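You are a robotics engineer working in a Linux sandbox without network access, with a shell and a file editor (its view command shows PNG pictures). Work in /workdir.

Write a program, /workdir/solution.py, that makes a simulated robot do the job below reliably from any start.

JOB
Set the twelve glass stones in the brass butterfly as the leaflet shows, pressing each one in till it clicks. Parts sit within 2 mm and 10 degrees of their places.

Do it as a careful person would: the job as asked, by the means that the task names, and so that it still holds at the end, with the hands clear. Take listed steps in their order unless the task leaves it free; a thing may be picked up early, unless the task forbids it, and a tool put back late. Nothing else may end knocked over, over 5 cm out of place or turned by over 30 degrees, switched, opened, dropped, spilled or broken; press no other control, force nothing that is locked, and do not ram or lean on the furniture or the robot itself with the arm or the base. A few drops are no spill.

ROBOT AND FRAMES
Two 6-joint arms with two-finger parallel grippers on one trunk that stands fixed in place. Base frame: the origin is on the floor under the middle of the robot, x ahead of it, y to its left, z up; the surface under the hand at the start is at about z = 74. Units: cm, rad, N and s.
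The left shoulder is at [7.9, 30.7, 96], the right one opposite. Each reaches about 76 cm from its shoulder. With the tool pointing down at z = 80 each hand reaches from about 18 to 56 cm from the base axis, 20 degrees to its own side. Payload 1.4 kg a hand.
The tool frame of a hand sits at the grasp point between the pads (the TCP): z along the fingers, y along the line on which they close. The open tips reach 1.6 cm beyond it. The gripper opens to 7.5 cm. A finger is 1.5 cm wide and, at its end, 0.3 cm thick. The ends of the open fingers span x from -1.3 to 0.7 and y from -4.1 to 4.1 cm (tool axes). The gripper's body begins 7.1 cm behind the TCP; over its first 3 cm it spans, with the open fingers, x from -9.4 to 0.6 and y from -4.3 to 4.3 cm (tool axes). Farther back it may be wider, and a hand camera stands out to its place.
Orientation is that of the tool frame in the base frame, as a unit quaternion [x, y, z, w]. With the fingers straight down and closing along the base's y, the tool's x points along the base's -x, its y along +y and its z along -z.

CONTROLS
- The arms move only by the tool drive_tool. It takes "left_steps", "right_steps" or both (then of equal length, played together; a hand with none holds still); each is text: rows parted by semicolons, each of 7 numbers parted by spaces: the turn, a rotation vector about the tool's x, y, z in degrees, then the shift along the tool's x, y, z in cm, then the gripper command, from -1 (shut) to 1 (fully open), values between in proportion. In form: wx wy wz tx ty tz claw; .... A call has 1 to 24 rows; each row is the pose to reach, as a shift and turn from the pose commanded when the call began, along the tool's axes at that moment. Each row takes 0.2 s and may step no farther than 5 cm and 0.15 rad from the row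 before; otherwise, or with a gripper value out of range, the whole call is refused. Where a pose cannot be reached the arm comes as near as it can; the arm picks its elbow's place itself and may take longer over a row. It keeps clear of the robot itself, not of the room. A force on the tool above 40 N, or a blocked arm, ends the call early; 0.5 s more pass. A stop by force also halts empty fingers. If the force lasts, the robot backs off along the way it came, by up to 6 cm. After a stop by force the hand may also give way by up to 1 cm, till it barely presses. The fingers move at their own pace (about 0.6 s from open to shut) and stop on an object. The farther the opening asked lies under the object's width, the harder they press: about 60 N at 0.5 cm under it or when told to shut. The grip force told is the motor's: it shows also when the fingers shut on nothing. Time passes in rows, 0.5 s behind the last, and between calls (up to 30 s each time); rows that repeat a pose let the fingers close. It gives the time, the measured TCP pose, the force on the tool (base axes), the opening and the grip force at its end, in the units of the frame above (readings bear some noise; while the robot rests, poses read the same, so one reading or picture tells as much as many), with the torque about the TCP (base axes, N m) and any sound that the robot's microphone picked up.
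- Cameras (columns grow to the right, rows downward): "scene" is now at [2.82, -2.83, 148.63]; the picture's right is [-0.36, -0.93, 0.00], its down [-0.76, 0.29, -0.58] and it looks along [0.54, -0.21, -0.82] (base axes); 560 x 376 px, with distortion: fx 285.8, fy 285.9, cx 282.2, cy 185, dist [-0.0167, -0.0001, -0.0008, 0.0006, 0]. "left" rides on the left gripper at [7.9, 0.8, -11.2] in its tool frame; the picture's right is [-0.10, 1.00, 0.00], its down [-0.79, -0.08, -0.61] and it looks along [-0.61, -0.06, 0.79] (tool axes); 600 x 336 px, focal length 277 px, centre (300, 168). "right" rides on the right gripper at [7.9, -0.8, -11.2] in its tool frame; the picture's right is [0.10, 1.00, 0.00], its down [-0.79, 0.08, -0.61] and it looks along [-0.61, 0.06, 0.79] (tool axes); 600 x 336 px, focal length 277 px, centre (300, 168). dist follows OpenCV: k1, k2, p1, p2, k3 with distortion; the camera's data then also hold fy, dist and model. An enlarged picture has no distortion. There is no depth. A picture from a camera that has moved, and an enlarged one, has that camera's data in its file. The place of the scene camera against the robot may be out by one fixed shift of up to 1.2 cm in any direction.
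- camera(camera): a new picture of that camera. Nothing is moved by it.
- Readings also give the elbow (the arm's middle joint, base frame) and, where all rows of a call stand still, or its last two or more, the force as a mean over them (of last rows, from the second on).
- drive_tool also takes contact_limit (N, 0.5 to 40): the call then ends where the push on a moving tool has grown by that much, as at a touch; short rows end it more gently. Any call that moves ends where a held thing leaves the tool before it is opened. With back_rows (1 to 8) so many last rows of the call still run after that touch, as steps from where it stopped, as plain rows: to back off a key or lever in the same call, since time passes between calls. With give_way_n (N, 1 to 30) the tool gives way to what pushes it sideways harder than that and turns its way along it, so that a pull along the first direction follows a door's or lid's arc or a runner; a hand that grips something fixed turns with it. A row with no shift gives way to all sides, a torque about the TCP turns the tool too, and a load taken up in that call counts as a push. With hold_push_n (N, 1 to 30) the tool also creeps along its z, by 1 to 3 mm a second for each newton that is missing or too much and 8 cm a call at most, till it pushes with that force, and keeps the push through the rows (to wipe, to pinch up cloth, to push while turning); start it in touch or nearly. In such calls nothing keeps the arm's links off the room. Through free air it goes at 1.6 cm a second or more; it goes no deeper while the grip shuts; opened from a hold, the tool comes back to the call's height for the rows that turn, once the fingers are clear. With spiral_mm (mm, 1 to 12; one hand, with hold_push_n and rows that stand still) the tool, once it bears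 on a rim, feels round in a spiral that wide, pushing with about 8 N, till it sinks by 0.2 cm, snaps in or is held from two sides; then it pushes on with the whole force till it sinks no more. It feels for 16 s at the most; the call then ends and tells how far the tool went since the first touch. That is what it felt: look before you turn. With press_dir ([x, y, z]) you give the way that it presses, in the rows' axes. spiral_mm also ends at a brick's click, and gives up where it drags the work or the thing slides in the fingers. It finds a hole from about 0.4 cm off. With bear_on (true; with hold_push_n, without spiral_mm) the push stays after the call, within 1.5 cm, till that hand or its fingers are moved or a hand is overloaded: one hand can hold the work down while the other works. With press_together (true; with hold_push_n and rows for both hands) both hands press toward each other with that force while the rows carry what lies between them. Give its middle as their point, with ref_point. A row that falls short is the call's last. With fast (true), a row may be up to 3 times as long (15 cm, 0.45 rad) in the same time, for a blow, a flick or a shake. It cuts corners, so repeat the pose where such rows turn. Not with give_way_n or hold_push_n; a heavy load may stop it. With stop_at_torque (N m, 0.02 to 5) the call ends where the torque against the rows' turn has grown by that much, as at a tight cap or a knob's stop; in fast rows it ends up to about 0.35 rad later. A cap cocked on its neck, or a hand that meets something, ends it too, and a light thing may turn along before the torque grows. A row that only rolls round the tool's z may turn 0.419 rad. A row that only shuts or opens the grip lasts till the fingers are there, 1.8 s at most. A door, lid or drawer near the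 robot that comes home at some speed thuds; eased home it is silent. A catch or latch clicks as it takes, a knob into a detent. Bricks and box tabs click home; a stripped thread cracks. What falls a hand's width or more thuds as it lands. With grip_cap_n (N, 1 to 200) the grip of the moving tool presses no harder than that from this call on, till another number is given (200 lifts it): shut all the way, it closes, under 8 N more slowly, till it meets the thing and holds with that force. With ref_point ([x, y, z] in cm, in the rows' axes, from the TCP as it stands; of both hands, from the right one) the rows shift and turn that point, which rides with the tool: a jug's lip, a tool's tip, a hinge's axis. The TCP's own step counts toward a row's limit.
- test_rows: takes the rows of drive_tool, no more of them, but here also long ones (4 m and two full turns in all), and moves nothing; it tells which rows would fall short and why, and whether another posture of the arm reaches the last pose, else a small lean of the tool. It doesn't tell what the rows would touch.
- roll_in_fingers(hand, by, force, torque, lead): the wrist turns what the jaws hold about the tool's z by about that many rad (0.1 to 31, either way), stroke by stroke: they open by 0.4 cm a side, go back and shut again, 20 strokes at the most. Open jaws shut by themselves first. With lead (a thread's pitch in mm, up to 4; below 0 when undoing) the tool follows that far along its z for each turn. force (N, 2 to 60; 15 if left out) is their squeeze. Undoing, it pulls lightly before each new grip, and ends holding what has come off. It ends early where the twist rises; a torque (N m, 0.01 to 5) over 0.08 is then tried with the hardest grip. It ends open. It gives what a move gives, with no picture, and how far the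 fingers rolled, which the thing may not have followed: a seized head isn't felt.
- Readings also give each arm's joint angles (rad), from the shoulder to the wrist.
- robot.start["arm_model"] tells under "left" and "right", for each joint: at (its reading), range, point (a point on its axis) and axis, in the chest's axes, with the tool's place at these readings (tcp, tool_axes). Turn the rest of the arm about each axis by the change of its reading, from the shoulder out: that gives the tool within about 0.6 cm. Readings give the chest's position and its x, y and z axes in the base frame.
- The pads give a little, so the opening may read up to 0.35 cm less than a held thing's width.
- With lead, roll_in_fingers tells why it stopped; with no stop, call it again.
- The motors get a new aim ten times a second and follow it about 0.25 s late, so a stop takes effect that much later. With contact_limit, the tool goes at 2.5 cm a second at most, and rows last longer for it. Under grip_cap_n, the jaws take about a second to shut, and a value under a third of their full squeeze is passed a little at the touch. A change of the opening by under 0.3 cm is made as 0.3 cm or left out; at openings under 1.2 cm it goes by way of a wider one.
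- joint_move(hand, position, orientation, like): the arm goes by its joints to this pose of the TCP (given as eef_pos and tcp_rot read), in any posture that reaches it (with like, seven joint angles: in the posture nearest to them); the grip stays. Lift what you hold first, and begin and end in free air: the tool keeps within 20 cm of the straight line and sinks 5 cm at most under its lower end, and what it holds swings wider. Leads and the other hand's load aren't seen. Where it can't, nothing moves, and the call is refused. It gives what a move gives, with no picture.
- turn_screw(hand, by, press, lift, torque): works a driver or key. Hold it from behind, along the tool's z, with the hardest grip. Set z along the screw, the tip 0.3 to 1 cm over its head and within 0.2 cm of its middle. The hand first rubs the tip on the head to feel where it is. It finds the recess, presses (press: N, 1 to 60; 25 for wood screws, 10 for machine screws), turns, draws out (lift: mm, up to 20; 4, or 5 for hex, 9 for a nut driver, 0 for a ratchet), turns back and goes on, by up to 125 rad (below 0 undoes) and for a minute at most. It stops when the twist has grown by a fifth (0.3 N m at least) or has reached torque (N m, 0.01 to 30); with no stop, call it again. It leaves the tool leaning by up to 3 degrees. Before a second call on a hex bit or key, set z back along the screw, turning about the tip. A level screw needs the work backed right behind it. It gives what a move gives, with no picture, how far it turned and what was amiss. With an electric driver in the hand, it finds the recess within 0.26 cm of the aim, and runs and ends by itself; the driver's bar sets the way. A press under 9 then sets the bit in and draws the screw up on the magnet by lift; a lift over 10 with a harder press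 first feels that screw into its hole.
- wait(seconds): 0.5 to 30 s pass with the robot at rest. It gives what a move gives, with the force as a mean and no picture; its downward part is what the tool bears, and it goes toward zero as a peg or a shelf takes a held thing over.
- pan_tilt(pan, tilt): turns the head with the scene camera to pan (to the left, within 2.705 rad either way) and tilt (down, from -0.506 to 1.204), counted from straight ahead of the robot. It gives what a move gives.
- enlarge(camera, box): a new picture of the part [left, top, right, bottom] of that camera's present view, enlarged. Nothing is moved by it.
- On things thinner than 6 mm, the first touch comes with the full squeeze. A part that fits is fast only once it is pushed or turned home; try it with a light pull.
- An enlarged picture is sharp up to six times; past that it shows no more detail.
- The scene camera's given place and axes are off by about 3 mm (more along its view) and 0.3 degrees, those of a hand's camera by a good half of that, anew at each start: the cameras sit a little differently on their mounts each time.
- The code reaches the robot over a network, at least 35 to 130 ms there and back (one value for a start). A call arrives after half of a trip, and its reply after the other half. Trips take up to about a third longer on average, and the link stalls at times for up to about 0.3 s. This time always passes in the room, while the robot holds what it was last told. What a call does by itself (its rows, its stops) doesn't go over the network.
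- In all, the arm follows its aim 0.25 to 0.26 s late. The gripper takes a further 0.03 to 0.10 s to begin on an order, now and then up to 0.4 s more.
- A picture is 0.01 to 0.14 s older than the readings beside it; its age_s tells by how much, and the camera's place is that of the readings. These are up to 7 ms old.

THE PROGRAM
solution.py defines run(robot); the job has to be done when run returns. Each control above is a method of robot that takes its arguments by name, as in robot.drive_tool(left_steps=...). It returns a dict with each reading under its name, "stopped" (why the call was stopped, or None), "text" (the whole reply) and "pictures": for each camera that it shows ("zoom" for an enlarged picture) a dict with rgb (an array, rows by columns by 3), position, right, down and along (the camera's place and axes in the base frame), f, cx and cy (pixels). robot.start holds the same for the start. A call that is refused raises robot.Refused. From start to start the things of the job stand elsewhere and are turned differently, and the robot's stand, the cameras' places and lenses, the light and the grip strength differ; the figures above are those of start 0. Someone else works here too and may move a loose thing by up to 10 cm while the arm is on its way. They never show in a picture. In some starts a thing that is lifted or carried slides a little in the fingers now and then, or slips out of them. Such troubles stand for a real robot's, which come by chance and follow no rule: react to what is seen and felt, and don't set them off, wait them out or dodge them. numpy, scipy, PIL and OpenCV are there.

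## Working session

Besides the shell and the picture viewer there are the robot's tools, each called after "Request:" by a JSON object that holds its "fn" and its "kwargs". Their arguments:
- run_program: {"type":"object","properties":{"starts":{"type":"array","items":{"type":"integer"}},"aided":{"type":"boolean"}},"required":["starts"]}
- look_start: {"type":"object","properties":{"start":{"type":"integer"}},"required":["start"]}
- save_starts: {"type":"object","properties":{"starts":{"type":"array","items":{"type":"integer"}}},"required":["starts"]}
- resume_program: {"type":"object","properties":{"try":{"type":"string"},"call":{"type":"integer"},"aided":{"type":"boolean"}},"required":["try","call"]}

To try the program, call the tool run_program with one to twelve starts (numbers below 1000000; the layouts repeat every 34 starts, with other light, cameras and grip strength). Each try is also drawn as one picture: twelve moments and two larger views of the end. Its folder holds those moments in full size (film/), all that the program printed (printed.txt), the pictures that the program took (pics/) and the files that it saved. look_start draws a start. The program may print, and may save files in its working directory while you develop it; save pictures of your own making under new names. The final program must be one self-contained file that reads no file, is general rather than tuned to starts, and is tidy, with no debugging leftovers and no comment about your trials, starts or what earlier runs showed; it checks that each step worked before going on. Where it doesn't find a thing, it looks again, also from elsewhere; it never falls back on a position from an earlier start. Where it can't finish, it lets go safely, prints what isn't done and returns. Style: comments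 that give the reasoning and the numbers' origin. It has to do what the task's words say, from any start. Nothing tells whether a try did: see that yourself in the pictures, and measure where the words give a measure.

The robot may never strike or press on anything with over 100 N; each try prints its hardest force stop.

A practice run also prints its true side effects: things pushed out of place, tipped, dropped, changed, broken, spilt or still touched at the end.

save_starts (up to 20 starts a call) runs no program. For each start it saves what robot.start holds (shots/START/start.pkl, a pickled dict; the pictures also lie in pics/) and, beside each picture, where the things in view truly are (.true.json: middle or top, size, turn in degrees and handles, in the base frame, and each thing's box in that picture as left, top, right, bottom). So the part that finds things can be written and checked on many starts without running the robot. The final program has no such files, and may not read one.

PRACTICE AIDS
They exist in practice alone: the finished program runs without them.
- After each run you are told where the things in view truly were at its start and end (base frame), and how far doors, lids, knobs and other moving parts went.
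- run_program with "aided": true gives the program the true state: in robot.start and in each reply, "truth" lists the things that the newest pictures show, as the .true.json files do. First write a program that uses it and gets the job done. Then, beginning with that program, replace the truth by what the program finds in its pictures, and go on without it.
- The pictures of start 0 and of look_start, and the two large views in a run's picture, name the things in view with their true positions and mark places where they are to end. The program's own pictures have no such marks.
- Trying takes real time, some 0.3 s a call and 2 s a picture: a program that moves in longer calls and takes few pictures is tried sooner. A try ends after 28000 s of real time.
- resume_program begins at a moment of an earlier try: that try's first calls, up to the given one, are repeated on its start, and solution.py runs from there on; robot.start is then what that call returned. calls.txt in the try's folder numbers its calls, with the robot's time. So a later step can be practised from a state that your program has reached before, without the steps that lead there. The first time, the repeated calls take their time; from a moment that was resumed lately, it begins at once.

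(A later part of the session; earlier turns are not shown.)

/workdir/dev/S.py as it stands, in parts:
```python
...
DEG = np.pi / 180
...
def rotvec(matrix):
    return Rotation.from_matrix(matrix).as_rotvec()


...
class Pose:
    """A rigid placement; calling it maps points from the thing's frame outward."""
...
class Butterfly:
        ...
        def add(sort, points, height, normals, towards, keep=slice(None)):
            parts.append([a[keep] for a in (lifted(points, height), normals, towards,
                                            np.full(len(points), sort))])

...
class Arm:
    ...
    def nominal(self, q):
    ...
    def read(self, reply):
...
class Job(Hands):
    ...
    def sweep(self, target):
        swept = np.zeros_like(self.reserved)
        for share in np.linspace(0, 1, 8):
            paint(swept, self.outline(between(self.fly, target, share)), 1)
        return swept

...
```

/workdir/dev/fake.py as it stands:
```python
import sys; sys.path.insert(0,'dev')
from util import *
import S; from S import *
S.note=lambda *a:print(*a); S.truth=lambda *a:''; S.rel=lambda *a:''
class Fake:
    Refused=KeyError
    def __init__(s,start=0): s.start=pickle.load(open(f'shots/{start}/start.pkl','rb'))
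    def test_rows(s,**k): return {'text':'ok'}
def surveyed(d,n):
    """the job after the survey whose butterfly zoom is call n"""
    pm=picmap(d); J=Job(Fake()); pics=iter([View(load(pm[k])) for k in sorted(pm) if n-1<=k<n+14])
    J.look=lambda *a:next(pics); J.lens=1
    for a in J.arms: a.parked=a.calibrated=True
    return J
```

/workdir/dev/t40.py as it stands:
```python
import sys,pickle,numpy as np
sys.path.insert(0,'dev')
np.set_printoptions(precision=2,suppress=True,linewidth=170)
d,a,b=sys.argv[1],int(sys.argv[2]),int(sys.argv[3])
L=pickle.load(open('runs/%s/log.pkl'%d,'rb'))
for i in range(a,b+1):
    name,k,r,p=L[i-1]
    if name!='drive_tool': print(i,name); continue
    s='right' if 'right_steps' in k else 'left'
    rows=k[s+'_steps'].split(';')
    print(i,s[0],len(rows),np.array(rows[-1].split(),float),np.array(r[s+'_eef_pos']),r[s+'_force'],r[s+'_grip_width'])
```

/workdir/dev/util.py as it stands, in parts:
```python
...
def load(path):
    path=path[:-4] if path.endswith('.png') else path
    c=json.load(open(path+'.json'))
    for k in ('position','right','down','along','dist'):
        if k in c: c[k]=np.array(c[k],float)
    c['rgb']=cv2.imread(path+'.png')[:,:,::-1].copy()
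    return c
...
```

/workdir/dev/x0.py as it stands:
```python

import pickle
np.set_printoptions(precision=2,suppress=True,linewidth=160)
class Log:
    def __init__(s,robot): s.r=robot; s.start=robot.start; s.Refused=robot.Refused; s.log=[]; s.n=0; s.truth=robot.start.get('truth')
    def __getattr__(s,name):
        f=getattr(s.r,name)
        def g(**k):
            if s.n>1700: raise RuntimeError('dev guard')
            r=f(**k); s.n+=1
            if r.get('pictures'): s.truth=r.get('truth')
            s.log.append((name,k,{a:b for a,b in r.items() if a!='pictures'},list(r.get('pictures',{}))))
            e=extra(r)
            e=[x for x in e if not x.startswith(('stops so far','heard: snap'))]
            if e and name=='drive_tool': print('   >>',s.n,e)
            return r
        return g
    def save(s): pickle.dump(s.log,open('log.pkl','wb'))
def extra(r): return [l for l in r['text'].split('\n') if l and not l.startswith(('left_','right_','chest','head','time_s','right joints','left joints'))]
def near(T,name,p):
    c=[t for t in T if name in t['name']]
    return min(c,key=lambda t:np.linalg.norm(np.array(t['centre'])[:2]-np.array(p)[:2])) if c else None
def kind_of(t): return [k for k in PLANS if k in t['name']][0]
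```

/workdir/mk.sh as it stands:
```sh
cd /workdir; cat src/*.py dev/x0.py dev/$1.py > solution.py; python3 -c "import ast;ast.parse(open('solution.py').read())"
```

Request:
{"fn": "run_program", "kwargs": {"starts": [17,10], "aided": true}}

```text
start 17: the program crashed; ended at 14 s after 8 calls; force stops 0; side effects: none; picture: runs/020_start17/film.png
truly, at the start (base frame, cm): brass butterfly middle [55.9, -7.1, 74.3], turned -95.0 degrees; oval purple stone middle [35.0, -34.6, 74.7], turned -155.0 degrees; long black stone middle [53.3, -14.7, 75.0], turned 139.0 degrees; large round blue stone middle [52.9, 12.8, 74.7], turned 160.0 degrees; large round blue stone middle [60.2, -27.3, 74.7], turned 10.0 degrees; square pink stone middle [46.9, -11.5, 75.0], turned -30.0 degrees; square pink stone middle [40.3, -6.7, 75.5], turned -16.0 degrees; medium round red stone middle [45.9, -7.8, 74.9], turned 37.0 degrees; medium round red stone middle [27.4, -3.3, 74.7], turned -168.0 degrees; six-sided green stone middle [42.4, -2.6, 74.7], turned -147.0 degrees; six-sided green stone middle [56.7, -5.2, 75.0], turned 161.0 degrees; small round white stone middle [27.2, -10.7, 74.7], turned -100.0 degrees; small round white stone middle [36.5, -4.3, 75.5], turned -77.0 degrees; beige bead board middle [34.7, -8.0, 74.4], turned -90.0 degrees; brass candle holder middle [38.7, 22.5, 75.6], turned -90.0 degrees; daisy figure middle [44.7, 22.5, 77.1], turned -90.0 degrees
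truly, at the end (base frame, cm): brass butterfly middle [55.9, -7.1, 74.3], turned -95.0 degrees; oval purple stone middle [35.0, -34.6, 74.7], turned -155.0 degrees; long black stone middle [53.3, -14.7, 75.0], turned 139.0 degrees; large round blue stone middle [52.9, 12.8, 74.7], turned 160.0 degrees; large round blue stone middle [60.2, -27.3, 74.7], turned 10.0 degrees; square pink stone middle [46.9, -11.5, 75.0], turned -30.0 degrees; square pink stone middle [40.3, -6.7, 75.5], turned -16.0 degrees; medium round red stone middle [45.9, -7.8, 74.9], turned 37.0 degrees; medium round red stone middle [27.4, -3.3, 74.7], turned -168.0 degrees; six-sided green stone middle [42.4, -2.6, 74.7], turned -147.0 degrees; six-sided green stone middle [56.7, -5.2, 75.0], turned 161.0 degrees; small round white stone middle [27.2, -10.7, 74.7], turned -100.0 degrees; small round white stone middle [36.5, -4.3, 75.5], turned -77.0 degrees; pink mailer left front ear middle [31.5, -57.8, 74.1], turned to -0.0 degrees (shut 90.0, open 0.0); pink mailer front wall middle [31.4, -68.0, 74.1], turned to 0.0 degrees (shut 90.0, open 0.0); pink mailer left wall top middle [39.7, -53.0, 74.1], turned to -0.0 degrees (shut 90.0, open 0.0)
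truly, parts that move: pink mailer front wall turns from 90 (shut) to 0 (open) degrees: 0 at the start, 0 to 0 on the way, 0 at the end; pink mailer left wall top turns from 90 (shut) to 0 (open) degrees: -0 at the start, -0 to -0 on the way, -0 at the end; pink mailer left inner wall turns from 90 (shut) to 0 (open) degrees: -0 at the start, -0 to -0 on the way, -0 at the end; pink mailer left front ear turns from 90 (shut) to 0 (open) degrees: -0 at the start, -0 to -0 on the way, -0 at the end
Traceback (most recent call last):
  File "solution.py", line 1761, in run
    ROBOT=robot=Log(robot); J=Job(robot); J.review(); out=[]
                                          ~~~~~~~~^^
  File "solution.py", line 1718, in review
    return self.persist(lambda: True, 3)
           ~~~~~~~~~~~~^^^^^^^^^^^^^^^^^
  File "solution.py", line 1700, in persist
    self.survey()
    ~~~~~~~~~~~^^
  File "solution.py", line 1019, in survey
    fly = self.find_butterfly(whole)
  File "solution.py", line 1006, in find_butterfly
    note('butterfly', round(best, 2), int(support), pose.p, rotvec(pose.R)[2] / DEG)
    ^^^^
NameError: name 'note' is not defined. Did you mean: 'None'?

start 10: the program crashed; ended at 13 s after 7 calls; force stops 0; side effects: none; picture: runs/020_start10/film.png
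truly, at the start (base frame, cm): brass butterfly middle [60.4, 0.0, 74.3], turned -98.0 degrees; oval purple stone middle [36.5, 27.1, 74.7], turned -130.0 degrees; long black stone middle [60.9, 3.0, 75.0], turned -107.0 degrees; large round blue stone middle [32.1, -3.3, 74.7], turned 149.0 degrees; large round blue stone middle [39.8, -24.1, 74.7], turned -12.0 degrees; square pink stone middle [49.8, -10.9, 74.7], turned 63.0 degrees; square pink stone middle [44.1, 20.4, 75.5], turned -92.0 degrees; medium round red stone middle [60.7, 9.2, 75.1], turned -67.0 degrees; medium round red stone middle [33.8, -11.0, 75.0], turned 31.0 degrees; six-sided green stone middle [51.7, 5.5, 74.9], turned 151.0 degrees; six-sided green stone middle [51.6, -17.8, 74.7], turned 17.0 degrees; small round white stone middle [45.8, -13.3, 75.5], turned 39.0 degrees; small round white stone middle [60.4, -3.5, 75.0], turned -134.0 degrees; beige bead board middle [39.8, 3.0, 74.4], turned -87.0 degrees; brass candle holder middle [43.7, 32.5, 75.6], turned -90.0 degrees; daisy figure middle [49.7, 32.5, 77.1], turned -90.0 degrees
truly, at the end (base frame, cm): brass butterfly middle [60.4, 0.0, 74.3], turned -98.0 degrees; oval purple stone middle [36.5, 27.1, 74.7], turned -130.0 degrees; long black stone middle [60.9, 3.0, 75.0], turned -107.0 degrees; large round blue stone middle [32.1, -3.3, 74.7], turned 149.0 degrees; large round blue stone middle [39.8, -24.1, 74.7], turned -12.0 degrees; square pink stone middle [49.8, -10.9, 74.7], turned 63.0 degrees; square pink stone middle [44.1, 20.4, 75.5], turned -92.0 degrees; medium round red stone middle [60.7, 9.2, 75.1], turned -67.0 degrees; medium round red stone middle [33.8, -11.0, 75.0], turned 31.0 degrees; six-sided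 green stone middle [51.7, 5.5, 74.9], turned 151.0 degrees; six-sided green stone middle [51.6, -17.8, 74.7], turned 17.0 degrees; small round white stone middle [45.8, -13.3, 75.5], turned 39.0 degrees; small round white stone middle [60.4, -3.5, 75.0], turned -134.0 degrees; pink mailer front wall middle [36.4, -58.0, 74.1], turned to 0.0 degrees (shut 90.0, open 0.0); pink mailer left front ear middle [36.5, -47.7, 74.1], turned to -0.0 degrees (shut 90.0, open 0.0); pink mailer right front ear middle [36.5, -68.3, 74.1], turned to -0.0 degrees (shut 90.0, open 0.0)
truly, parts that move: pink mailer left front ear turns from 90 (shut) to 0 (open) degrees: -0 at the start, -0 to -0 on the way, -0 at the end; pink mailer front wall turns from 90 (shut) to 0 (open) degrees: 0 at the start, 0 to 0 on the way, 0 at the end; pink mailer right front ear turns from 90 (shut) to 0 (open) degrees: -0 at the start, -0 to -0 on the way, -0 at the end
Traceback (most recent call last):
  File "solution.py", line 1761, in run
    ROBOT=robot=Log(robot); J=Job(robot); J.review(); out=[]
                                          ~~~~~~~~^^
  File "solution.py", line 1718, in review
    return self.persist(lambda: True, 3)
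           ~~~~~~~~~~~~^^^^^^^^^^^^^^^^^
  File "solution.py", line 1700, in persist
    self.survey()
    ~~~~~~~~~~~^^
  File "solution.py", line 1019, in survey
    fly = self.find_butterfly(whole)
  File "solution.py", line 1006, in find_butterfly
    note('butterfly', round(best, 2), int(support), pose.p, rotvec(pose.R)[2] / DEG)
    ^^^^
NameError: name 'note' is not defined. Did you mean: 'None'?
```

```bash
cd /workdir && n=$(grep -n '^def run' dev/x5.py | cut -d: -f1) && head -$((n-1)) dev/x5.py >> dev/x0.py && tail -n +$n dev/x5.py > /tmp/x && mv /tmp/x dev/x5.py && sh mk.sh x9 && tail -32 solution.py | head -14
```

```text
            e=[x for x in e if not x.startswith(('stops so far','heard: snap'))]
            if e and name=='drive_tool': print('   >>',s.n,e)
            return r
        return g
    def save(s): pickle.dump(s.log,open('log.pkl','wb'))
def extra(r): return [l for l in r['text'].split('\n') if l and not l.startswith(('left_','right_','chest','head','time_s','right joints','left joints'))]
def near(T,name,p):
    c=[t for t in T if name in t['name']]
    return min(c,key=lambda t:np.linalg.norm(np.array(t['centre'])[:2]-np.array(p)[:2])) if c else None
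def kind_of(t): return [k for k in PLANS if k in t['name']][0]
ROBOT=None
def note(*a): print('#%d'%(ROBOT.n if ROBOT else 0),*a)
def rel(a,b):
    d=a.inv@b; return '%s rot %s'%((b(MIDDLE)-a(MIDDLE)).round(2),(rotvec(b.R@a.R.T)/DEG).round(0))
```

Request:
{"fn": "run_program", "kwargs": {"starts": [17,10], "aided": true}}

```text
start 17: the program ran to its end; ended at 156 s after 118 calls; force stops 0; side effects: none; picture: runs/021_start17/film.png
truly, at the start (base frame, cm): brass butterfly middle [55.9, -7.1, 74.3], turned -95.0 degrees; oval purple stone middle [35.0, -34.6, 74.7], turned -155.0 degrees; long black stone middle [53.3, -14.7, 75.0], turned 139.0 degrees; large round blue stone middle [52.9, 12.8, 74.7], turned 160.0 degrees; large round blue stone middle [60.2, -27.3, 74.7], turned 10.0 degrees; square pink stone middle [46.9, -11.5, 75.0], turned -30.0 degrees; square pink stone middle [40.3, -6.7, 75.5], turned -16.0 degrees; medium round red stone middle [45.9, -7.8, 74.9], turned 37.0 degrees; medium round red stone middle [27.4, -3.3, 74.7], turned -168.0 degrees; six-sided green stone middle [42.4, -2.6, 74.7], turned -147.0 degrees; six-sided green stone middle [56.7, -5.2, 75.0], turned 161.0 degrees; small round white stone middle [27.2, -10.7, 74.7], turned -100.0 degrees; small round white stone middle [36.5, -4.3, 75.5], turned -77.0 degrees; beige bead board middle [34.7, -8.0, 74.4], turned -90.0 degrees; brass candle holder middle [38.7, 22.5, 75.6], turned -90.0 degrees; daisy figure middle [44.7, 22.5, 77.1], turned -90.0 degrees
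truly, at the end (base frame, cm): brass butterfly middle [55.9, -7.1, 74.3], turned -95.0 degrees; oval purple stone middle [35.0, -34.6, 74.7], turned -155.0 degrees; long black stone middle [53.3, -14.7, 75.0], turned 139.0 degrees; large round blue stone middle [52.9, 12.8, 74.7], turned 160.0 degrees; large round blue stone middle [60.2, -27.3, 74.7], turned 10.0 degrees; square pink stone middle [46.9, -11.5, 75.0], turned -30.0 degrees; square pink stone middle [40.3, -6.7, 75.5], turned -16.0 degrees; medium round red stone middle [45.9, -7.8, 74.9], turned 37.0 degrees; medium round red stone middle [27.4, -3.3, 74.7], turned -168.0 degrees; six-sided green stone middle [42.4, -2.6, 74.7], turned -147.0 degrees; six-sided green stone middle [56.7, -5.2, 75.0], turned 161.0 degrees; small round white stone middle [27.2, -10.7, 74.7], turned -100.0 degrees; small round white stone middle [36.5, -4.3, 75.5], turned -77.0 degrees; beige bead board middle [34.7, -8.0, 74.4], turned -90.0 degrees; daisy figure middle [44.7, 22.5, 77.1], turned -90.0 degrees; brass candle holder middle [38.7, 22.5, 75.6], turned -90.0 degrees
truly, parts that move: pink mailer front wall turns from 90 (shut) to 0 (open) degrees: 0 at the start, 0 to 0 on the way, 0 at the end; pink mailer left wall top turns from 90 (shut) to 0 (open) degrees: -0 at the start, -0 to -0 on the way, -0 at the end; pink mailer left inner wall turns from 90 (shut) to 0 (open) degrees: -0 at the start, -0 to -0 on the way, -0 at the end; pink mailer left front ear turns from 90 (shut) to 0 (open) degrees: -0 at the start, -0 to -0 on the way, -0 at the end; pink mailer left outer wall turns from 90 (shut) to 0 (open) degrees: -0 at the start, -0 to -0 on the way, -0 at the end
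 [-0.16  0.11 -0.06] [0.1 0.1 0.1]
r 12 46 [25. 43. 78. 41.  1.  2.] 1020 [-0.15  0.06 -0.04] [-0.   0.   0.1]
r 5 46 [25. 50. 65. 54.  1.  2.] 1015 [0.4  0.06 0.1 ] [ 0.1 -0.2  0.1]
r 25 32 [ 25.   6. 135.   8.   1.   2.] 678 [ 0.01 -0.09  0.05] [-0.1  0.1 -0.2]
r 25 38 [ 25.  18. 121.  11.   1.   2.] 808 [-0.04 -0.07 -0.1 ] [ 0.   0.2 -0.1]
r 25 44 [ 25.  29. 104.  17.   1.   2.] 1028 [-0.13  0.12 -0.07] [-0.  0.  0.]
r 25 48 [25. 37. 91. 22.  1.  2.] 989 [-0.1   0.06 -0.06] [ 0.1 -0.  -0. ]
r 25 51 [25. 43. 80. 27.  1.  2.] 941 [-0.13  0.16 -0.06] [ 0.1 -0.1  0.1]
r 25 54 [25. 50. 67. 33.  1.  2.] 767 [0.42 0.09 0.11] [ 0.1 -0.4 -0.1]
r 25 57 [25. 59. 51. 39.  1.  2.] 607 [ 1.14 -0.01  0.29] [ 0.1 -0.8 -0.2]
r 25 54 [25. 51. 67. 31.  1.  2.] 798 [ 0.52 -0.17  0.26] [ 0.1 -0.5 -0.3]
r 25 51 [25. 43. 80. 26.  1.  2.] 950 [ 0.06 -0.12  0.15] [ 0.1 -0.2 -0.2]
r 25 48 [25. 37. 91. 22.  1.  2.] 995 [ 0.04 -0.1   0.1 ] [ 0.1 -0.1 -0.2]
r 25 44 [ 25.  29. 104.  16.   1.   2.] 1014 [ 0.04 -0.14  0.1 ] [ 0.1 -0.1 -0.2]
r 25 38 [ 25.  18. 120.  11.   1.   2.] 841 [ 0.02 -0.1   0.08] [ 0.   0.  -0.2]
#86 calibrated left 5 [-0.5  0.6  0.1  3.9 -0.8  0.4] [ 1.25  1.65 -0.74] [-0.07 -0.09  0.02] 3.6
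l 19 53 [-38.  59.  50.  48.   2.  -3.] 953 [-0.05  0.12  0.08] [ 0.  -0.1  0.2]
l 26 53 [-38.  51.  67.  33.   2.  -3.] 950 [-0.01  0.13  0.07] [-0.1 -0.1  0.3]
l 33 53 [-38.  44.  81.  17.   2.  -2.] 900 [-0.05  0.09  0.11] [-0.1 -0.1  0.3]
l 40 53 [-38.  40.  91.   4.   3.  -2.] 838 [-0.03  0.1   0.16] [-0.2 -0.1  0.3]
l 33 53 [-38.  44.  81.  17.   2.  -2.] 882 [-0.08  0.12 -0.04] [-0.2  0.1  0.3]
l 26 53 [-38.  50.  68.  32.   2.  -3.] 938 [-0.18  0.05 -0.06] [-0.1  0.1  0.2]
l 19 53 [-38.  58.  51.  47.   2.  -3.] 958 [-0.11  0.12 -0.07] [-0.1  0.1  0.2]
l 25 39 [-39.  22. 114.  15.   2.  -3.] 623 [-0.08  0.04 -0.04] [0.  0.1 0.1]
l 25 45 [-38.  33.  97.  21.   2.  -3.] 786 [-0.08  0.17 -0.11] [-0.1  0.2  0.2]
l 25 51 [-38.  46.  75.  30.   2.  -3.] 949 [-0.1   0.16 -0.08] [-0.1  0.1  0.2]
l 25 55 [-38.  57.  55.  39.   2.  -2.] 906 [-0.11  0.13 -0.07] [-0.1  0.1  0.2]
l 25 58 [-38.  71.  28.  52.   2.  -2.] 884 [ 0.74 -0.14  0.22] [-0.2 -0.4 -0.1]
l 25 58 [-38.  72.  26.  53.   2.  -2.] 892 [ 0.76 -0.26  0.25] [-0.2 -0.5 -0.2]
l 25 55 [-38.  57.  54.  39.   2.  -3.] 913 [-0.06  0.02  0.1 ] [-0.1 -0.1  0.2]
l 25 51 [-38.  47.  74.  30.   2.  -3.] 947 [-0.09  0.04  0.08] [-0.1 -0.1  0.2]
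l 25 45 [-39.  34.  96.  21.   2.  -3.] 770 [-0.15  0.    0.02] [-0.   0.1  0.1]

start 10: the program ran to its end; ended at 142 s after 100 calls; force stops 0; side effects: none; picture: runs/021_start10/film.png
truly, at the start (base frame, cm): brass butterfly middle [60.4, 0.0, 74.3], turned -98.0 degrees; oval purple stone middle [36.5, 27.1, 74.7], turned -130.0 degrees; long black stone middle [60.9, 3.0, 75.0], turned -107.0 degrees; large round blue stone middle [32.1, -3.3, 74.7], turned 149.0 degrees; large round blue stone middle [39.8, -24.1, 74.7], turned -12.0 degrees; square pink stone middle [49.8, -10.9, 74.7], turned 63.0 degrees; square pink stone middle [44.1, 20.4, 75.5], turned -92.0 degrees; medium round red stone middle [60.7, 9.2, 75.1], turned -67.0 degrees; medium round red stone middle [33.8, -11.0, 75.0], turned 31.0 degrees; six-sided green stone middle [51.7, 5.5, 74.9], turned 151.0 degrees; six-sided green stone middle [51.6, -17.8, 74.7], turned 17.0 degrees; small round white stone middle [45.8, -13.3, 75.5], turned 39.0 degrees; small round white stone middle [60.4, -3.5, 75.0], turned -134.0 degrees; beige bead board middle [39.8, 3.0, 74.4], turned -87.0 degrees; brass candle holder middle [43.7, 32.5, 75.6], turned -90.0 degrees; daisy figure middle [49.7, 32.5, 77.1], turned -90.0 degrees
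truly, at the end (base frame, cm): brass butterfly middle [60.4, 0.0, 74.3], turned -98.0 degrees; oval purple stone middle [36.5, 27.1, 74.7], turned -130.0 degrees; long black stone middle [60.9, 3.0, 75.0], turned -107.0 degrees; large round blue stone middle [32.1, -3.3, 74.7], turned 149.0 degrees; large round blue stone middle [39.8, -24.1, 74.7], turned -12.0 degrees; square pink stone middle [49.8, -10.9, 74.7], turned 63.0 degrees; square pink stone middle [44.1, 20.4, 75.5], turned -92.0 degrees; medium round red stone middle [60.7, 9.2, 75.1], turned -67.0 degrees; medium round red stone middle [33.8, -11.0, 75.0], turned 31.0 degrees; six-sided green stone middle [51.7, 5.5, 74.9], turned 151.0 degrees; six-sided green stone middle [51.6, -17.8, 74.7], turned 17.0 degrees; small round white stone middle [45.8, -13.3, 75.5], turned 39.0 degrees; small round white stone middle [60.4, -3.5, 75.0], turned -134.0 degrees; beige bead board middle [39.8, 3.0, 74.4], turned -87.0 degrees; daisy figure middle [49.7, 32.5, 77.1], turned -90.0 degrees; brass candle holder middle [43.7, 32.5, 75.6], turned -90.0 degrees
truly, parts that move: pink mailer left front ear turns from 90 (shut) to 0 (open) degrees: -0 at the start, -0 to -0 on the way, -0 at the end; pink mailer front wall turns from 90 (shut) to 0 (open) degrees: 0 at the start, 0 to 0 on the way, 0 at the end; pink mailer right front ear turns from 90 (shut) to 0 (open) degrees: -0 at the start, -0 to -0 on the way, -0 at the end; pink mailer left inner wall turns from 90 (shut) to 0 (open) degrees: -0 at the start, -0 to -0 on the way, -0 at the end
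 0.5 -0.3  1.8 -2.9] [-0.07  0.5  -0.22] [-0.06  0.09  0.18] 1.4
r 19 54 [29. 62. 45. 54. -2.  3.] 668 [-0.01  0.12  0.13] [ 0.1 -0.1  0. ]
r 26 54 [29. 53. 64. 37. -2.  3.] 668 [-0.04  0.15  0.13] [ 0.2 -0.1  0. ]
r 33 54 [29. 47. 78. 23. -2.  3.] 645 [0.02 0.09 0.13] [ 0.2 -0.1 -0.1]
r 40 54 [30. 42. 89.  8. -1.  3.] 594 [0.05 0.1  0.14] [ 0.2 -0.1 -0.2]
r 33 54 [30. 46. 78. 23. -1.  2.] 631 [ 0.01  0.07 -0.02] [ 0.  -0.1 -0.1]
r 26 54 [30. 52. 65. 37. -2.  3.] 656 [-0.02  0.06  0.  ] [ 0.1 -0.  -0. ]
r 19 54 [30. 62. 45. 54. -1.  2.] 660 [-0.04  0.1  -0.  ] [ 0. -0.  0.]
r 25 40 [ 29.  24. 113.  18.  -2.   2.] 364 [ 0.12  0.03 -0.09] [-0.   0.1 -0.1]
r 25 46 [30. 35. 95. 25. -2.  2.] 496 [-0.06  0.08 -0.06] [ 0.   0.1 -0. ]
r 25 52 [30. 48. 72. 34. -2.  3.] 650 [-0.02  0.08 -0.05] [ 0.1 -0.  -0. ]
r 25 56 [30. 59. 51. 44. -2.  3.] 654 [-0.05  0.1  -0.01] [ 0.1 -0.1 -0. ]
r 25 56 [30. 60. 50. 45. -2.  3.] 646 [-0.05  0.08  0.02] [ 0.1 -0.1  0. ]
r 25 52 [30. 49. 71. 35. -2.  3.] 645 [0.01 0.09 0.09] [ 0.1 -0.1 -0. ]
r 25 46 [29. 35. 94. 25. -2.  2.] 479 [ 0.07 -0.05  0.05] [ 0.1  0.  -0.1]
#68 calibrated left 5 [ 0.2  1.  -0.1  4.3 -0.2 -0.4] [ 0.39  0.85 -0.48] [-0.12  0.05 -0.04] 6.4
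l 19 53 [-30.  59.  50.  48.   1.  -1.] 843 [-0.46  0.04 -0.  ] [ 0.  -0.   0.1]
l 26 53 [-30.  51.  67.  32.   1.  -0.] 806 [-0.93 -0.07  0.  ] [-0.1  0.1  0.1]
l 33 53 [-30.  45.  80.  18.   1.  -1.] 837 [-0.91 -0.04 -0.  ] [-0.1  0.1  0.2]
l 40 53 [-30.  40.  91.   4.   1.  -0.] 793 [-0.93 -0.11  0.07] [ 0.  -0.   0.1]
l 33 53 [-30.  44.  81.  17.   1.  -1.] 814 [-1.   -0.08 -0.11] [-0.1  0.2  0.2]
l 26 53 [-30.  50.  67.  31.   0.  -1.] 819 [-1.03 -0.02 -0.18] [-0.   0.3  0.1]
l 19 53 [-29.  58.  51.  47.   0.  -0.] 822 [-0.63 -0.15 -0.1 ] [-0.   0.1 -0.1]
l 25 39 [-30.  22. 114.  14.   1.  -1.] 536 [-1.07 -0.22 -0.1 ] [ 0.1  0.5 -0. ]
l 25 45 [-30.  33.  97.  20.   1.  -1.] 677 [-1.04 -0.1  -0.22] [-0.   0.4  0.1]
l 25 51 [-30.  46.  74.  30.   1.  -1.] 822 [-1.05 -0.09 -0.19] [0.  0.3 0. ]
l 25 55 [-29.  57.  53.  40.   1.  -0.] 842 [-0.71 -0.15 -0.11] [-0.   0.1 -0. ]
l 25 58 [-29.  72.  25.  53.   1.  -0.] 857 [ 0.59 -0.05  0.17] [ 0.  -0.4 -0. ]
l 25 58 [-30.  72.  25.  53.   1.  -0.] 851 [ 0.6  -0.03  0.15] [ 0.  -0.4  0. ]
l 25 55 [-30.  58.  54.  39.   1.  -1.] 843 [-0.6   0.01  0.05] [-0.1 -0.   0.1]
l 25 51 [-30.  47.  73.  30.   1.  -1.] 816 [-0.97 -0.04 -0.05] [-0.   0.2  0.1]
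l 25 45 [-30.  34.  96.  21.   1.  -1.] 657 [-1.01 -0.17 -0.04] [-0.   0.2  0. ]
```

```bash
cd /workdir && cat > dev/t46.py <<'E'
from joints import *
np.set_printoptions(precision=2,suppress=True,linewidth=190)
for d,mid in (('021_start17',(55.9,-7.1,74.3)),('021_start10',(60.4,0,74.3))):
    out,p,R=pickle.load(open('runs/%s/sweep.pkl'%d,'rb')); print(d,p,mid)
    fly=Pose(R,[mid[0],mid[1],74.42]); A={s:Arm(Fake(),s) for s in ('left','right')}; seen=set()
    for side,q,sp,sR,sup in out:
        a=A[side]; true=fly@Pose(sR,sp).inv; read=a.nominal(q)
        key=(side,round(q[1]/.03),round(q[2]/.05))
        if key in seen: continue
        seen.add(key)
        print(side[0],(q[:4]/DEG).round(),'tcp',read.p.round(1),'err',true.p-read.p,'rot',rotvec(true.R@read.R.T)/DEG)
E
python3 dev/t46.py
```

```text
021_start17 [55.57 -6.26 73.54] (55.9, -7.1, 74.3)
r [25. 52. 64. 54.] tcp [48.6 -9.4 82.9] err [-0.59 -1.09 -0.71] rot [-3.79  4.89  2.33]
r [26. 44. 77. 41.] tcp [48.5 -9.2 83.3] err [-0.02 -1.11 -0.87] rot [-3.98  4.49  2.21]
r [25. 38. 88. 30.] tcp [48.6 -9.3 83.5] err [ 0.01 -1.04 -1.12] rot [-4.16  4.45  2.06]
r [25. 32. 99. 17.] tcp [48.5 -9.4 83.9] err [ 0.1  -1.04 -1.4 ] rot [-4.38  4.38  1.83]
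r [ 25.  28. 108.   5.] tcp [48.4 -9.4 84.1] err [ 0.2  -0.98 -1.65] rot [-4.55  4.34  1.62]
r [ 25.  25. 117.  -7.] tcp [48.3 -9.5 84.5] err [ 0.32 -0.92 -1.89] rot [-4.73  4.3   1.39]
r [25. 50. 65. 54.] tcp [48.6 -9.5 83.3] err [-0.46 -1.22 -0.59] rot [-3.73  4.78  2.15]
r [ 25.   6. 135.   8.] tcp [ 35.9 -15.3  84. ] err [ 0.08 -1.12 -1.32] rot [-4.22  4.17  1.83]
r [ 25.  18. 121.  11.] tcp [ 41.3 -12.9  83.8] err [ 0.1  -1.08 -1.19] rot [-4.27  4.13  1.77]
r [ 25.  29. 104.  17.] tcp [ 46.6 -10.3  83.9] err [ 0.2  -1.25 -1.22] rot [-4.26  4.26  1.64]
r [25. 37. 91. 22.] tcp [50.3 -8.7 84. ] err [ 0.18 -1.15 -1.25] rot [-4.36  4.32  1.66]
r [25. 43. 80. 27.] tcp [53.  -7.2 84. ] err [ 0.23 -1.26 -1.26] rot [-4.35  4.39  1.57]
r [25. 59. 51. 39.] tcp [58.4 -4.7 84.1] err [-0.91 -1.06 -1.69] rot [-4.39  5.09  1.87]
r [25. 51. 67. 31.] tcp [55.6 -5.8 83.6] err [-0.36 -0.93 -1.6 ] rot [-4.42  4.76  1.94]
r [25. 37. 91. 22.] tcp [50.3 -8.5 83.8] err [ 0.07 -1.03 -1.39] rot [-4.35  4.43  1.84]
l [-38.  59.  50.  48.] tcp [49.6 -3.8 83.4] err [-0.15  1.2  -0.82] rot [ 2.35  4.05 -1.34]
l [-38.  51.  67.  33.] tcp [49.5 -3.7 83.6] err [-0.15  1.15 -0.99] rot [ 2.51  3.98 -1.49]
l [-38.  44.  81.  17.] tcp [49.4 -3.7 83.7] err [-0.04  1.15 -1.21] rot [ 2.61  3.96 -1.52]
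l [-38.  40.  91.   4.] tcp [49.5 -3.6 84. ] err [ 0.01  1.07 -1.43] rot [ 2.79  3.85 -1.64]
l [-38.  50.  68.  32.] tcp [49.5 -3.8 83.9] err [ 0.    1.21 -0.9 ] rot [ 2.55  3.83 -1.4 ]
l [-38.  58.  51.  47.] tcp [49.7 -3.8 83.8] err [-0.11  1.17 -0.71] rot [ 2.44  3.85 -1.34]
l [-39.  22. 114.  15.] tcp [38.2  4.5 83.7] err [-0.03  1.38 -0.77] rot [ 2.47  3.77 -1.29]
l [-38.  33.  97.  21.] tcp [43.1  1.  83.8] err [-0.07  1.19 -0.76] rot [ 2.53  3.7  -1.4 ]
l [-38.  46.  75.  30.] tcp [48.  -2.5 83.9] err [-0.07  1.13 -0.84] rot [ 2.51  3.81 -1.42]
l [-38.  57.  55.  39.] tcp [51.2 -4.9 83.9] err [-0.09  1.11 -0.88] rot [ 2.56  3.84 -1.42]
l [-38.  71.  28.  52.] tcp [53.8 -6.4 84. ] err [-0.91  1.3  -1.18] rot [ 2.61  4.32 -1.06]
l [-38.  72.  26.  53.] tcp [53.8 -6.5 83.9] err [-0.92  1.42 -1.2 ] rot [ 2.57  4.4  -0.97]
l [-39.  34.  96.  21.] tcp [43.   0.9 83.6] err [-0.    1.35 -0.86] rot [ 2.49  3.79 -1.26]
021_start10 [60.11  0.84 73.71] (60.4, 0, 74.3)
r [29. 62. 45. 54.] tcp [53.3 -3.6 82.8] err [ 0.17 -0.45 -0.33] rot [0.23 1.01 2.96]
r [29. 53. 64. 37.] tcp [53.3 -3.5 82.7] err [ 0.19 -0.48 -0.32] rot [-0.16  0.82  3.03]
r [29. 47. 78. 23.] tcp [53.3 -3.6 82.8] err [ 0.12 -0.43 -0.31] rot [-0.55  0.57  3.19]
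r [30. 42. 89.  8.] tcp [53.3 -3.5 82.8] err [ 0.1  -0.46 -0.29] rot [-0.97  0.36  3.25]
r [30. 52. 65. 37.] tcp [53.3 -3.5 83. ] err [ 0.15 -0.41 -0.21] rot [-0.1   0.68  3.11]
r [ 29.  24. 113.  18.] tcp [ 41.2 -10.5  82.9] err [-0.08 -0.37 -0.04] rot [0.04 0.64 3.16]
r [30. 35. 95. 25.] tcp [46.4 -7.5 82.9] err [ 0.11 -0.41 -0.11] rot [-0.01  0.6   3.09]
r [30. 48. 72. 34.] tcp [51.6 -4.5 83. ] err [ 0.14 -0.43 -0.15] rot [-0.05  0.72  3.1 ]
r [30. 59. 51. 44.] tcp [55.  -2.5 83.1] err [ 0.22 -0.45 -0.22] rot [-0.04  0.77  3.07]
r [30. 60. 50. 45.] tcp [55.1 -2.5 83.2] err [ 0.22 -0.42 -0.25] rot [-0.06  0.78  3.06]
r [29. 35. 94. 25.] tcp [46.4 -7.6 82.8] err [ 0.01 -0.3  -0.19] rot [-0.06  0.68  3.19]
l [-30.  59.  50.  48.] tcp [54.1  2.8 83.5] err [-0.4   1.06 -0.88] rot [2.29 4.66 0.41]
l [-30.  51.  67.  32.] tcp [54.2  2.6 83.8] err [ 0.1   1.13 -1.1 ] rot [2.37 4.55 0.39]
l [-30.  45.  80.  18.] tcp [54.1  2.8 84.1] err [ 0.16  1.08 -1.29] rot [2.31 4.6  0.21]
l [-30.  40.  91.   4.] tcp [54.   2.8 84.3] err [ 0.27  1.1  -1.54] rot [2.23 4.69 0.26]
l [-30.  50.  67.  31.] tcp [54.2  2.8 84.1] err [ 0.18  1.08 -0.94] rot [2.27 4.42 0.38]
l [-29.  58.  51.  47.] tcp [54.3  2.9 84. ] err [-0.26  1.21 -0.81] rot [2.3  4.56 0.6 ]
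l [-30.  22. 114.  14.] tcp [41.9  9.4 83.9] err [ 0.16  1.25 -0.89] rot [2.23 4.2  0.52]
l [-30.  33.  97.  20.] tcp [47.2  6.6 83.9] err [ 0.16  1.14 -0.79] rot [2.32 4.27 0.44]
l [-30.  46.  74.  30.] tcp [52.4  3.7 84. ] err [ 0.18  1.15 -0.88] rot [2.26 4.4  0.46]
l [-29.  57.  53.  40.] tcp [56.   1.9 84.1] err [-0.13  1.21 -0.99] rot [2.27 4.6  0.52]
l [-29.  72.  25.  53.] tcp [58.8  0.7 84.3] err [-1.35  1.11 -1.31] rot [2.21 5.14 0.48]
l [-30.  58.  54.  39.] tcp [55.8  1.5 83.8] err [-0.21  1.07 -1.14] rot [2.37 4.68 0.36]
l [-30.  34.  96.  21.] tcp [47.2  6.5 83.9] err [ 0.15  1.22 -0.93] rot [2.33 4.43 0.45]
```

```bash
cd /workdir && grep -a 'off home\|drag by\|span\| of ' runs/019_start26/printed.txt | tr -s ' ' | cut -c1-100 | head -32; python3 dev/joints.py 019_start26 808 818 | cut -c1-190; python3 dev/t40.py 019_start26 808 818
```

```text
#19 span 69.8 -> 60.0 [-9. 12. 0.] turn 0 ['blue', 'red', 'pink']
#91 drag by pink right cost 1.7
#117 width 2.20 of 2.24
#137 span 63.5 -> 61.3 [-2. 1. 0.] turn 0 []
#137 drag by blue left cost 1.6
#146 width 3.16 of 3.19
#740 off home [-6.39 9.25 0. ]
#740 drag by pink right cost 1.7
#753 width 2.20 of 2.24
#772 off home [-2.73 3.25 0. ]
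#772 drag by pink right cost 1.6
#786 width 2.19 of 2.24
#804 off home [-2.48 2.92 0. ]
#804 drag by pink right cost 1.6
#812 width 2.19 of 2.24
#830 off home [-2.47 2.87 0. ]
#830 drag by pink right cost 1.6
#840 width 2.19 of 2.24
#858 off home [-2.46 2.86 0. ]
#858 drag by pink right cost 1.6
#867 width 2.19 of 2.24
#885 off home [-2.44 2.79 0. ]
#885 drag by pink right cost 1.6
#894 width 2.19 of 2.24
#912 off home [-2.43 2.66 0. ]
#912 drag by pink right cost 1.6
#921 width 2.19 of 2.24
#939 off home [-2.4 2.6 0. ]
#939 drag by pink right cost 1.6
#951 width 2.19 of 2.24
#969 off home [-2.39 2.57 0. ]
#969 drag by pink right cost 1.6
810 r 9 daim [  0.9  26.   22.9 -51.5  -4.4  17.9] dq [  2.1  26.2  27.1 -50.   -1.    8.9] aim-q [10.   9.6 13.5 -6.4 -9.7  5.2] dtip [ -2.2   0.4 -18.8]
811 r 5 daim [-1.7 22.9 12.  17.4 11.2 -6.8] dq [ -2.4  18.1 -18.5   5.5   0.9  -2. ] aim-q [10.7 14.3 44.1  5.6  0.5  0.4] dtip [ 1.5 -0.6 -4.5]
812 r 2 daim [0. 0. 0. 0. 0. 0.] dq [-1.1 -0.1  0.6 -1.4  4.2 -1. ] aim-q [11.8 14.4 43.4  6.9 -3.7  1.4] dtip [ 0.1  0.2 -0.1]
813 r 11 daim [-51.2  23.2 -73.5  35.5 -36.2  55.1] dq [-11.2  21.7 -49.   48.7   8.7  20.9] aim-q [-28.2  15.9  19.   -6.2 -48.6  35.5] dtip [ 1.9 -3.2 -0.3]
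814 r 4 daim [ 35.5 -26.5   1.9  -2.   42.8 -37.1] dq [ 3.  -2.7  0.1  1.4  3.3 -4. ] aim-q [ 4.4 -7.8 20.8 -9.6 -9.1  2.4] dtip [-0.8  1.9  1.3]
815 r 2 daim [0. 0. 0. 0. 0. 0.] dq [-0.1 -0.8  0.7 -5.9  3.6  1.8] aim-q [  4.4  -7.   20.1  -3.7 -12.7   0.6] dtip [1.  1.3 0.6]
816 r 7 daim [  3.4 -66.4 -37.2  81.4   6.7  -1.8] dq [ -0.1 -34.7 -39.4  85.5   1.4  -1.7] aim-q [  7.9 -38.7  22.3  -7.8  -7.4   0.5] dtip [-1.4 -0.6 25. ]
817 r 24 daim [-1340.2  -698.3   430.4   674.4   146.6  -315.1] dq [-1330.8  -707.5   443.7   646.5   136.6  -305.2] aim-q [ -1.5 -29.5   8.9  20.1   2.5  -9.4] dtip [-286.4 -503.2  174.7]
818 r 9 daim [-271.8 -142.5   85.6  134.5   28.7  -62.9] dq [-268.5 -145.7   87.6  142.3   27.3  -60.9] aim-q [ -4.8 -26.3   6.9  12.3   4.  -11.4] dtip [-98.8   4.8  28.4]
808 enlarge
809 enlarge
810 r 9 [ 0.16 -0.22  1.01  0.87  0.07  1.48 -0.11] [56.   -4.62 76.61] [-1.0, -0.6, 2.0] 3.3
811 r 5 [ 0.43  2.99 -0.9   1.91 -0.42  0.88 -0.11] [56.16 -4.68 76.16] [-0.6, -0.7, 3.5] 3.3
812 r 2 [ 0.    0.    0.    0.    0.    0.   -0.54] [56.17 -4.67 76.15] [-1.7, 0.0, 4.5] 2.19
813 r 11 [ 2.98 -1.44  5.94 -2.25 -2.61  0.35 -0.54] [56.4  -5.   76.12] [-3.5, 3.1, 2.3] 2.2
814 r 4 [-3.79 -0.51 -3.6  -0.07  2.48 -1.52 -0.54] [56.32 -4.81 76.25] [-0.9, 0.0, 1.2] 2.2
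815 r 2 [ 0.    0.    0.    0.    0.    0.   -0.12] [56.41 -4.69 76.31] [0.9, 1.0, 0.3] 3.3
816 r 7 [-0.89 -1.03 -0.04 -2.25  0.45 -3.51 -0.12] [56.29 -4.74 78.81] [-0.9, 0.1, -1.7] 3.3
817 r 24 [ 19.09  23.27  53.73  20.52 -47.15 -31.69  -0.12] [ 28.19 -55.39  96.21] [3.0, -0.7, 0.2] 3.3
818 r 9 [-0.94  4.73 11.87  6.09 -7.51 -2.89 -0.12] [ 18.26 -55.12  99.  ] [4.0, -3.7, 2.8] 3.3
```

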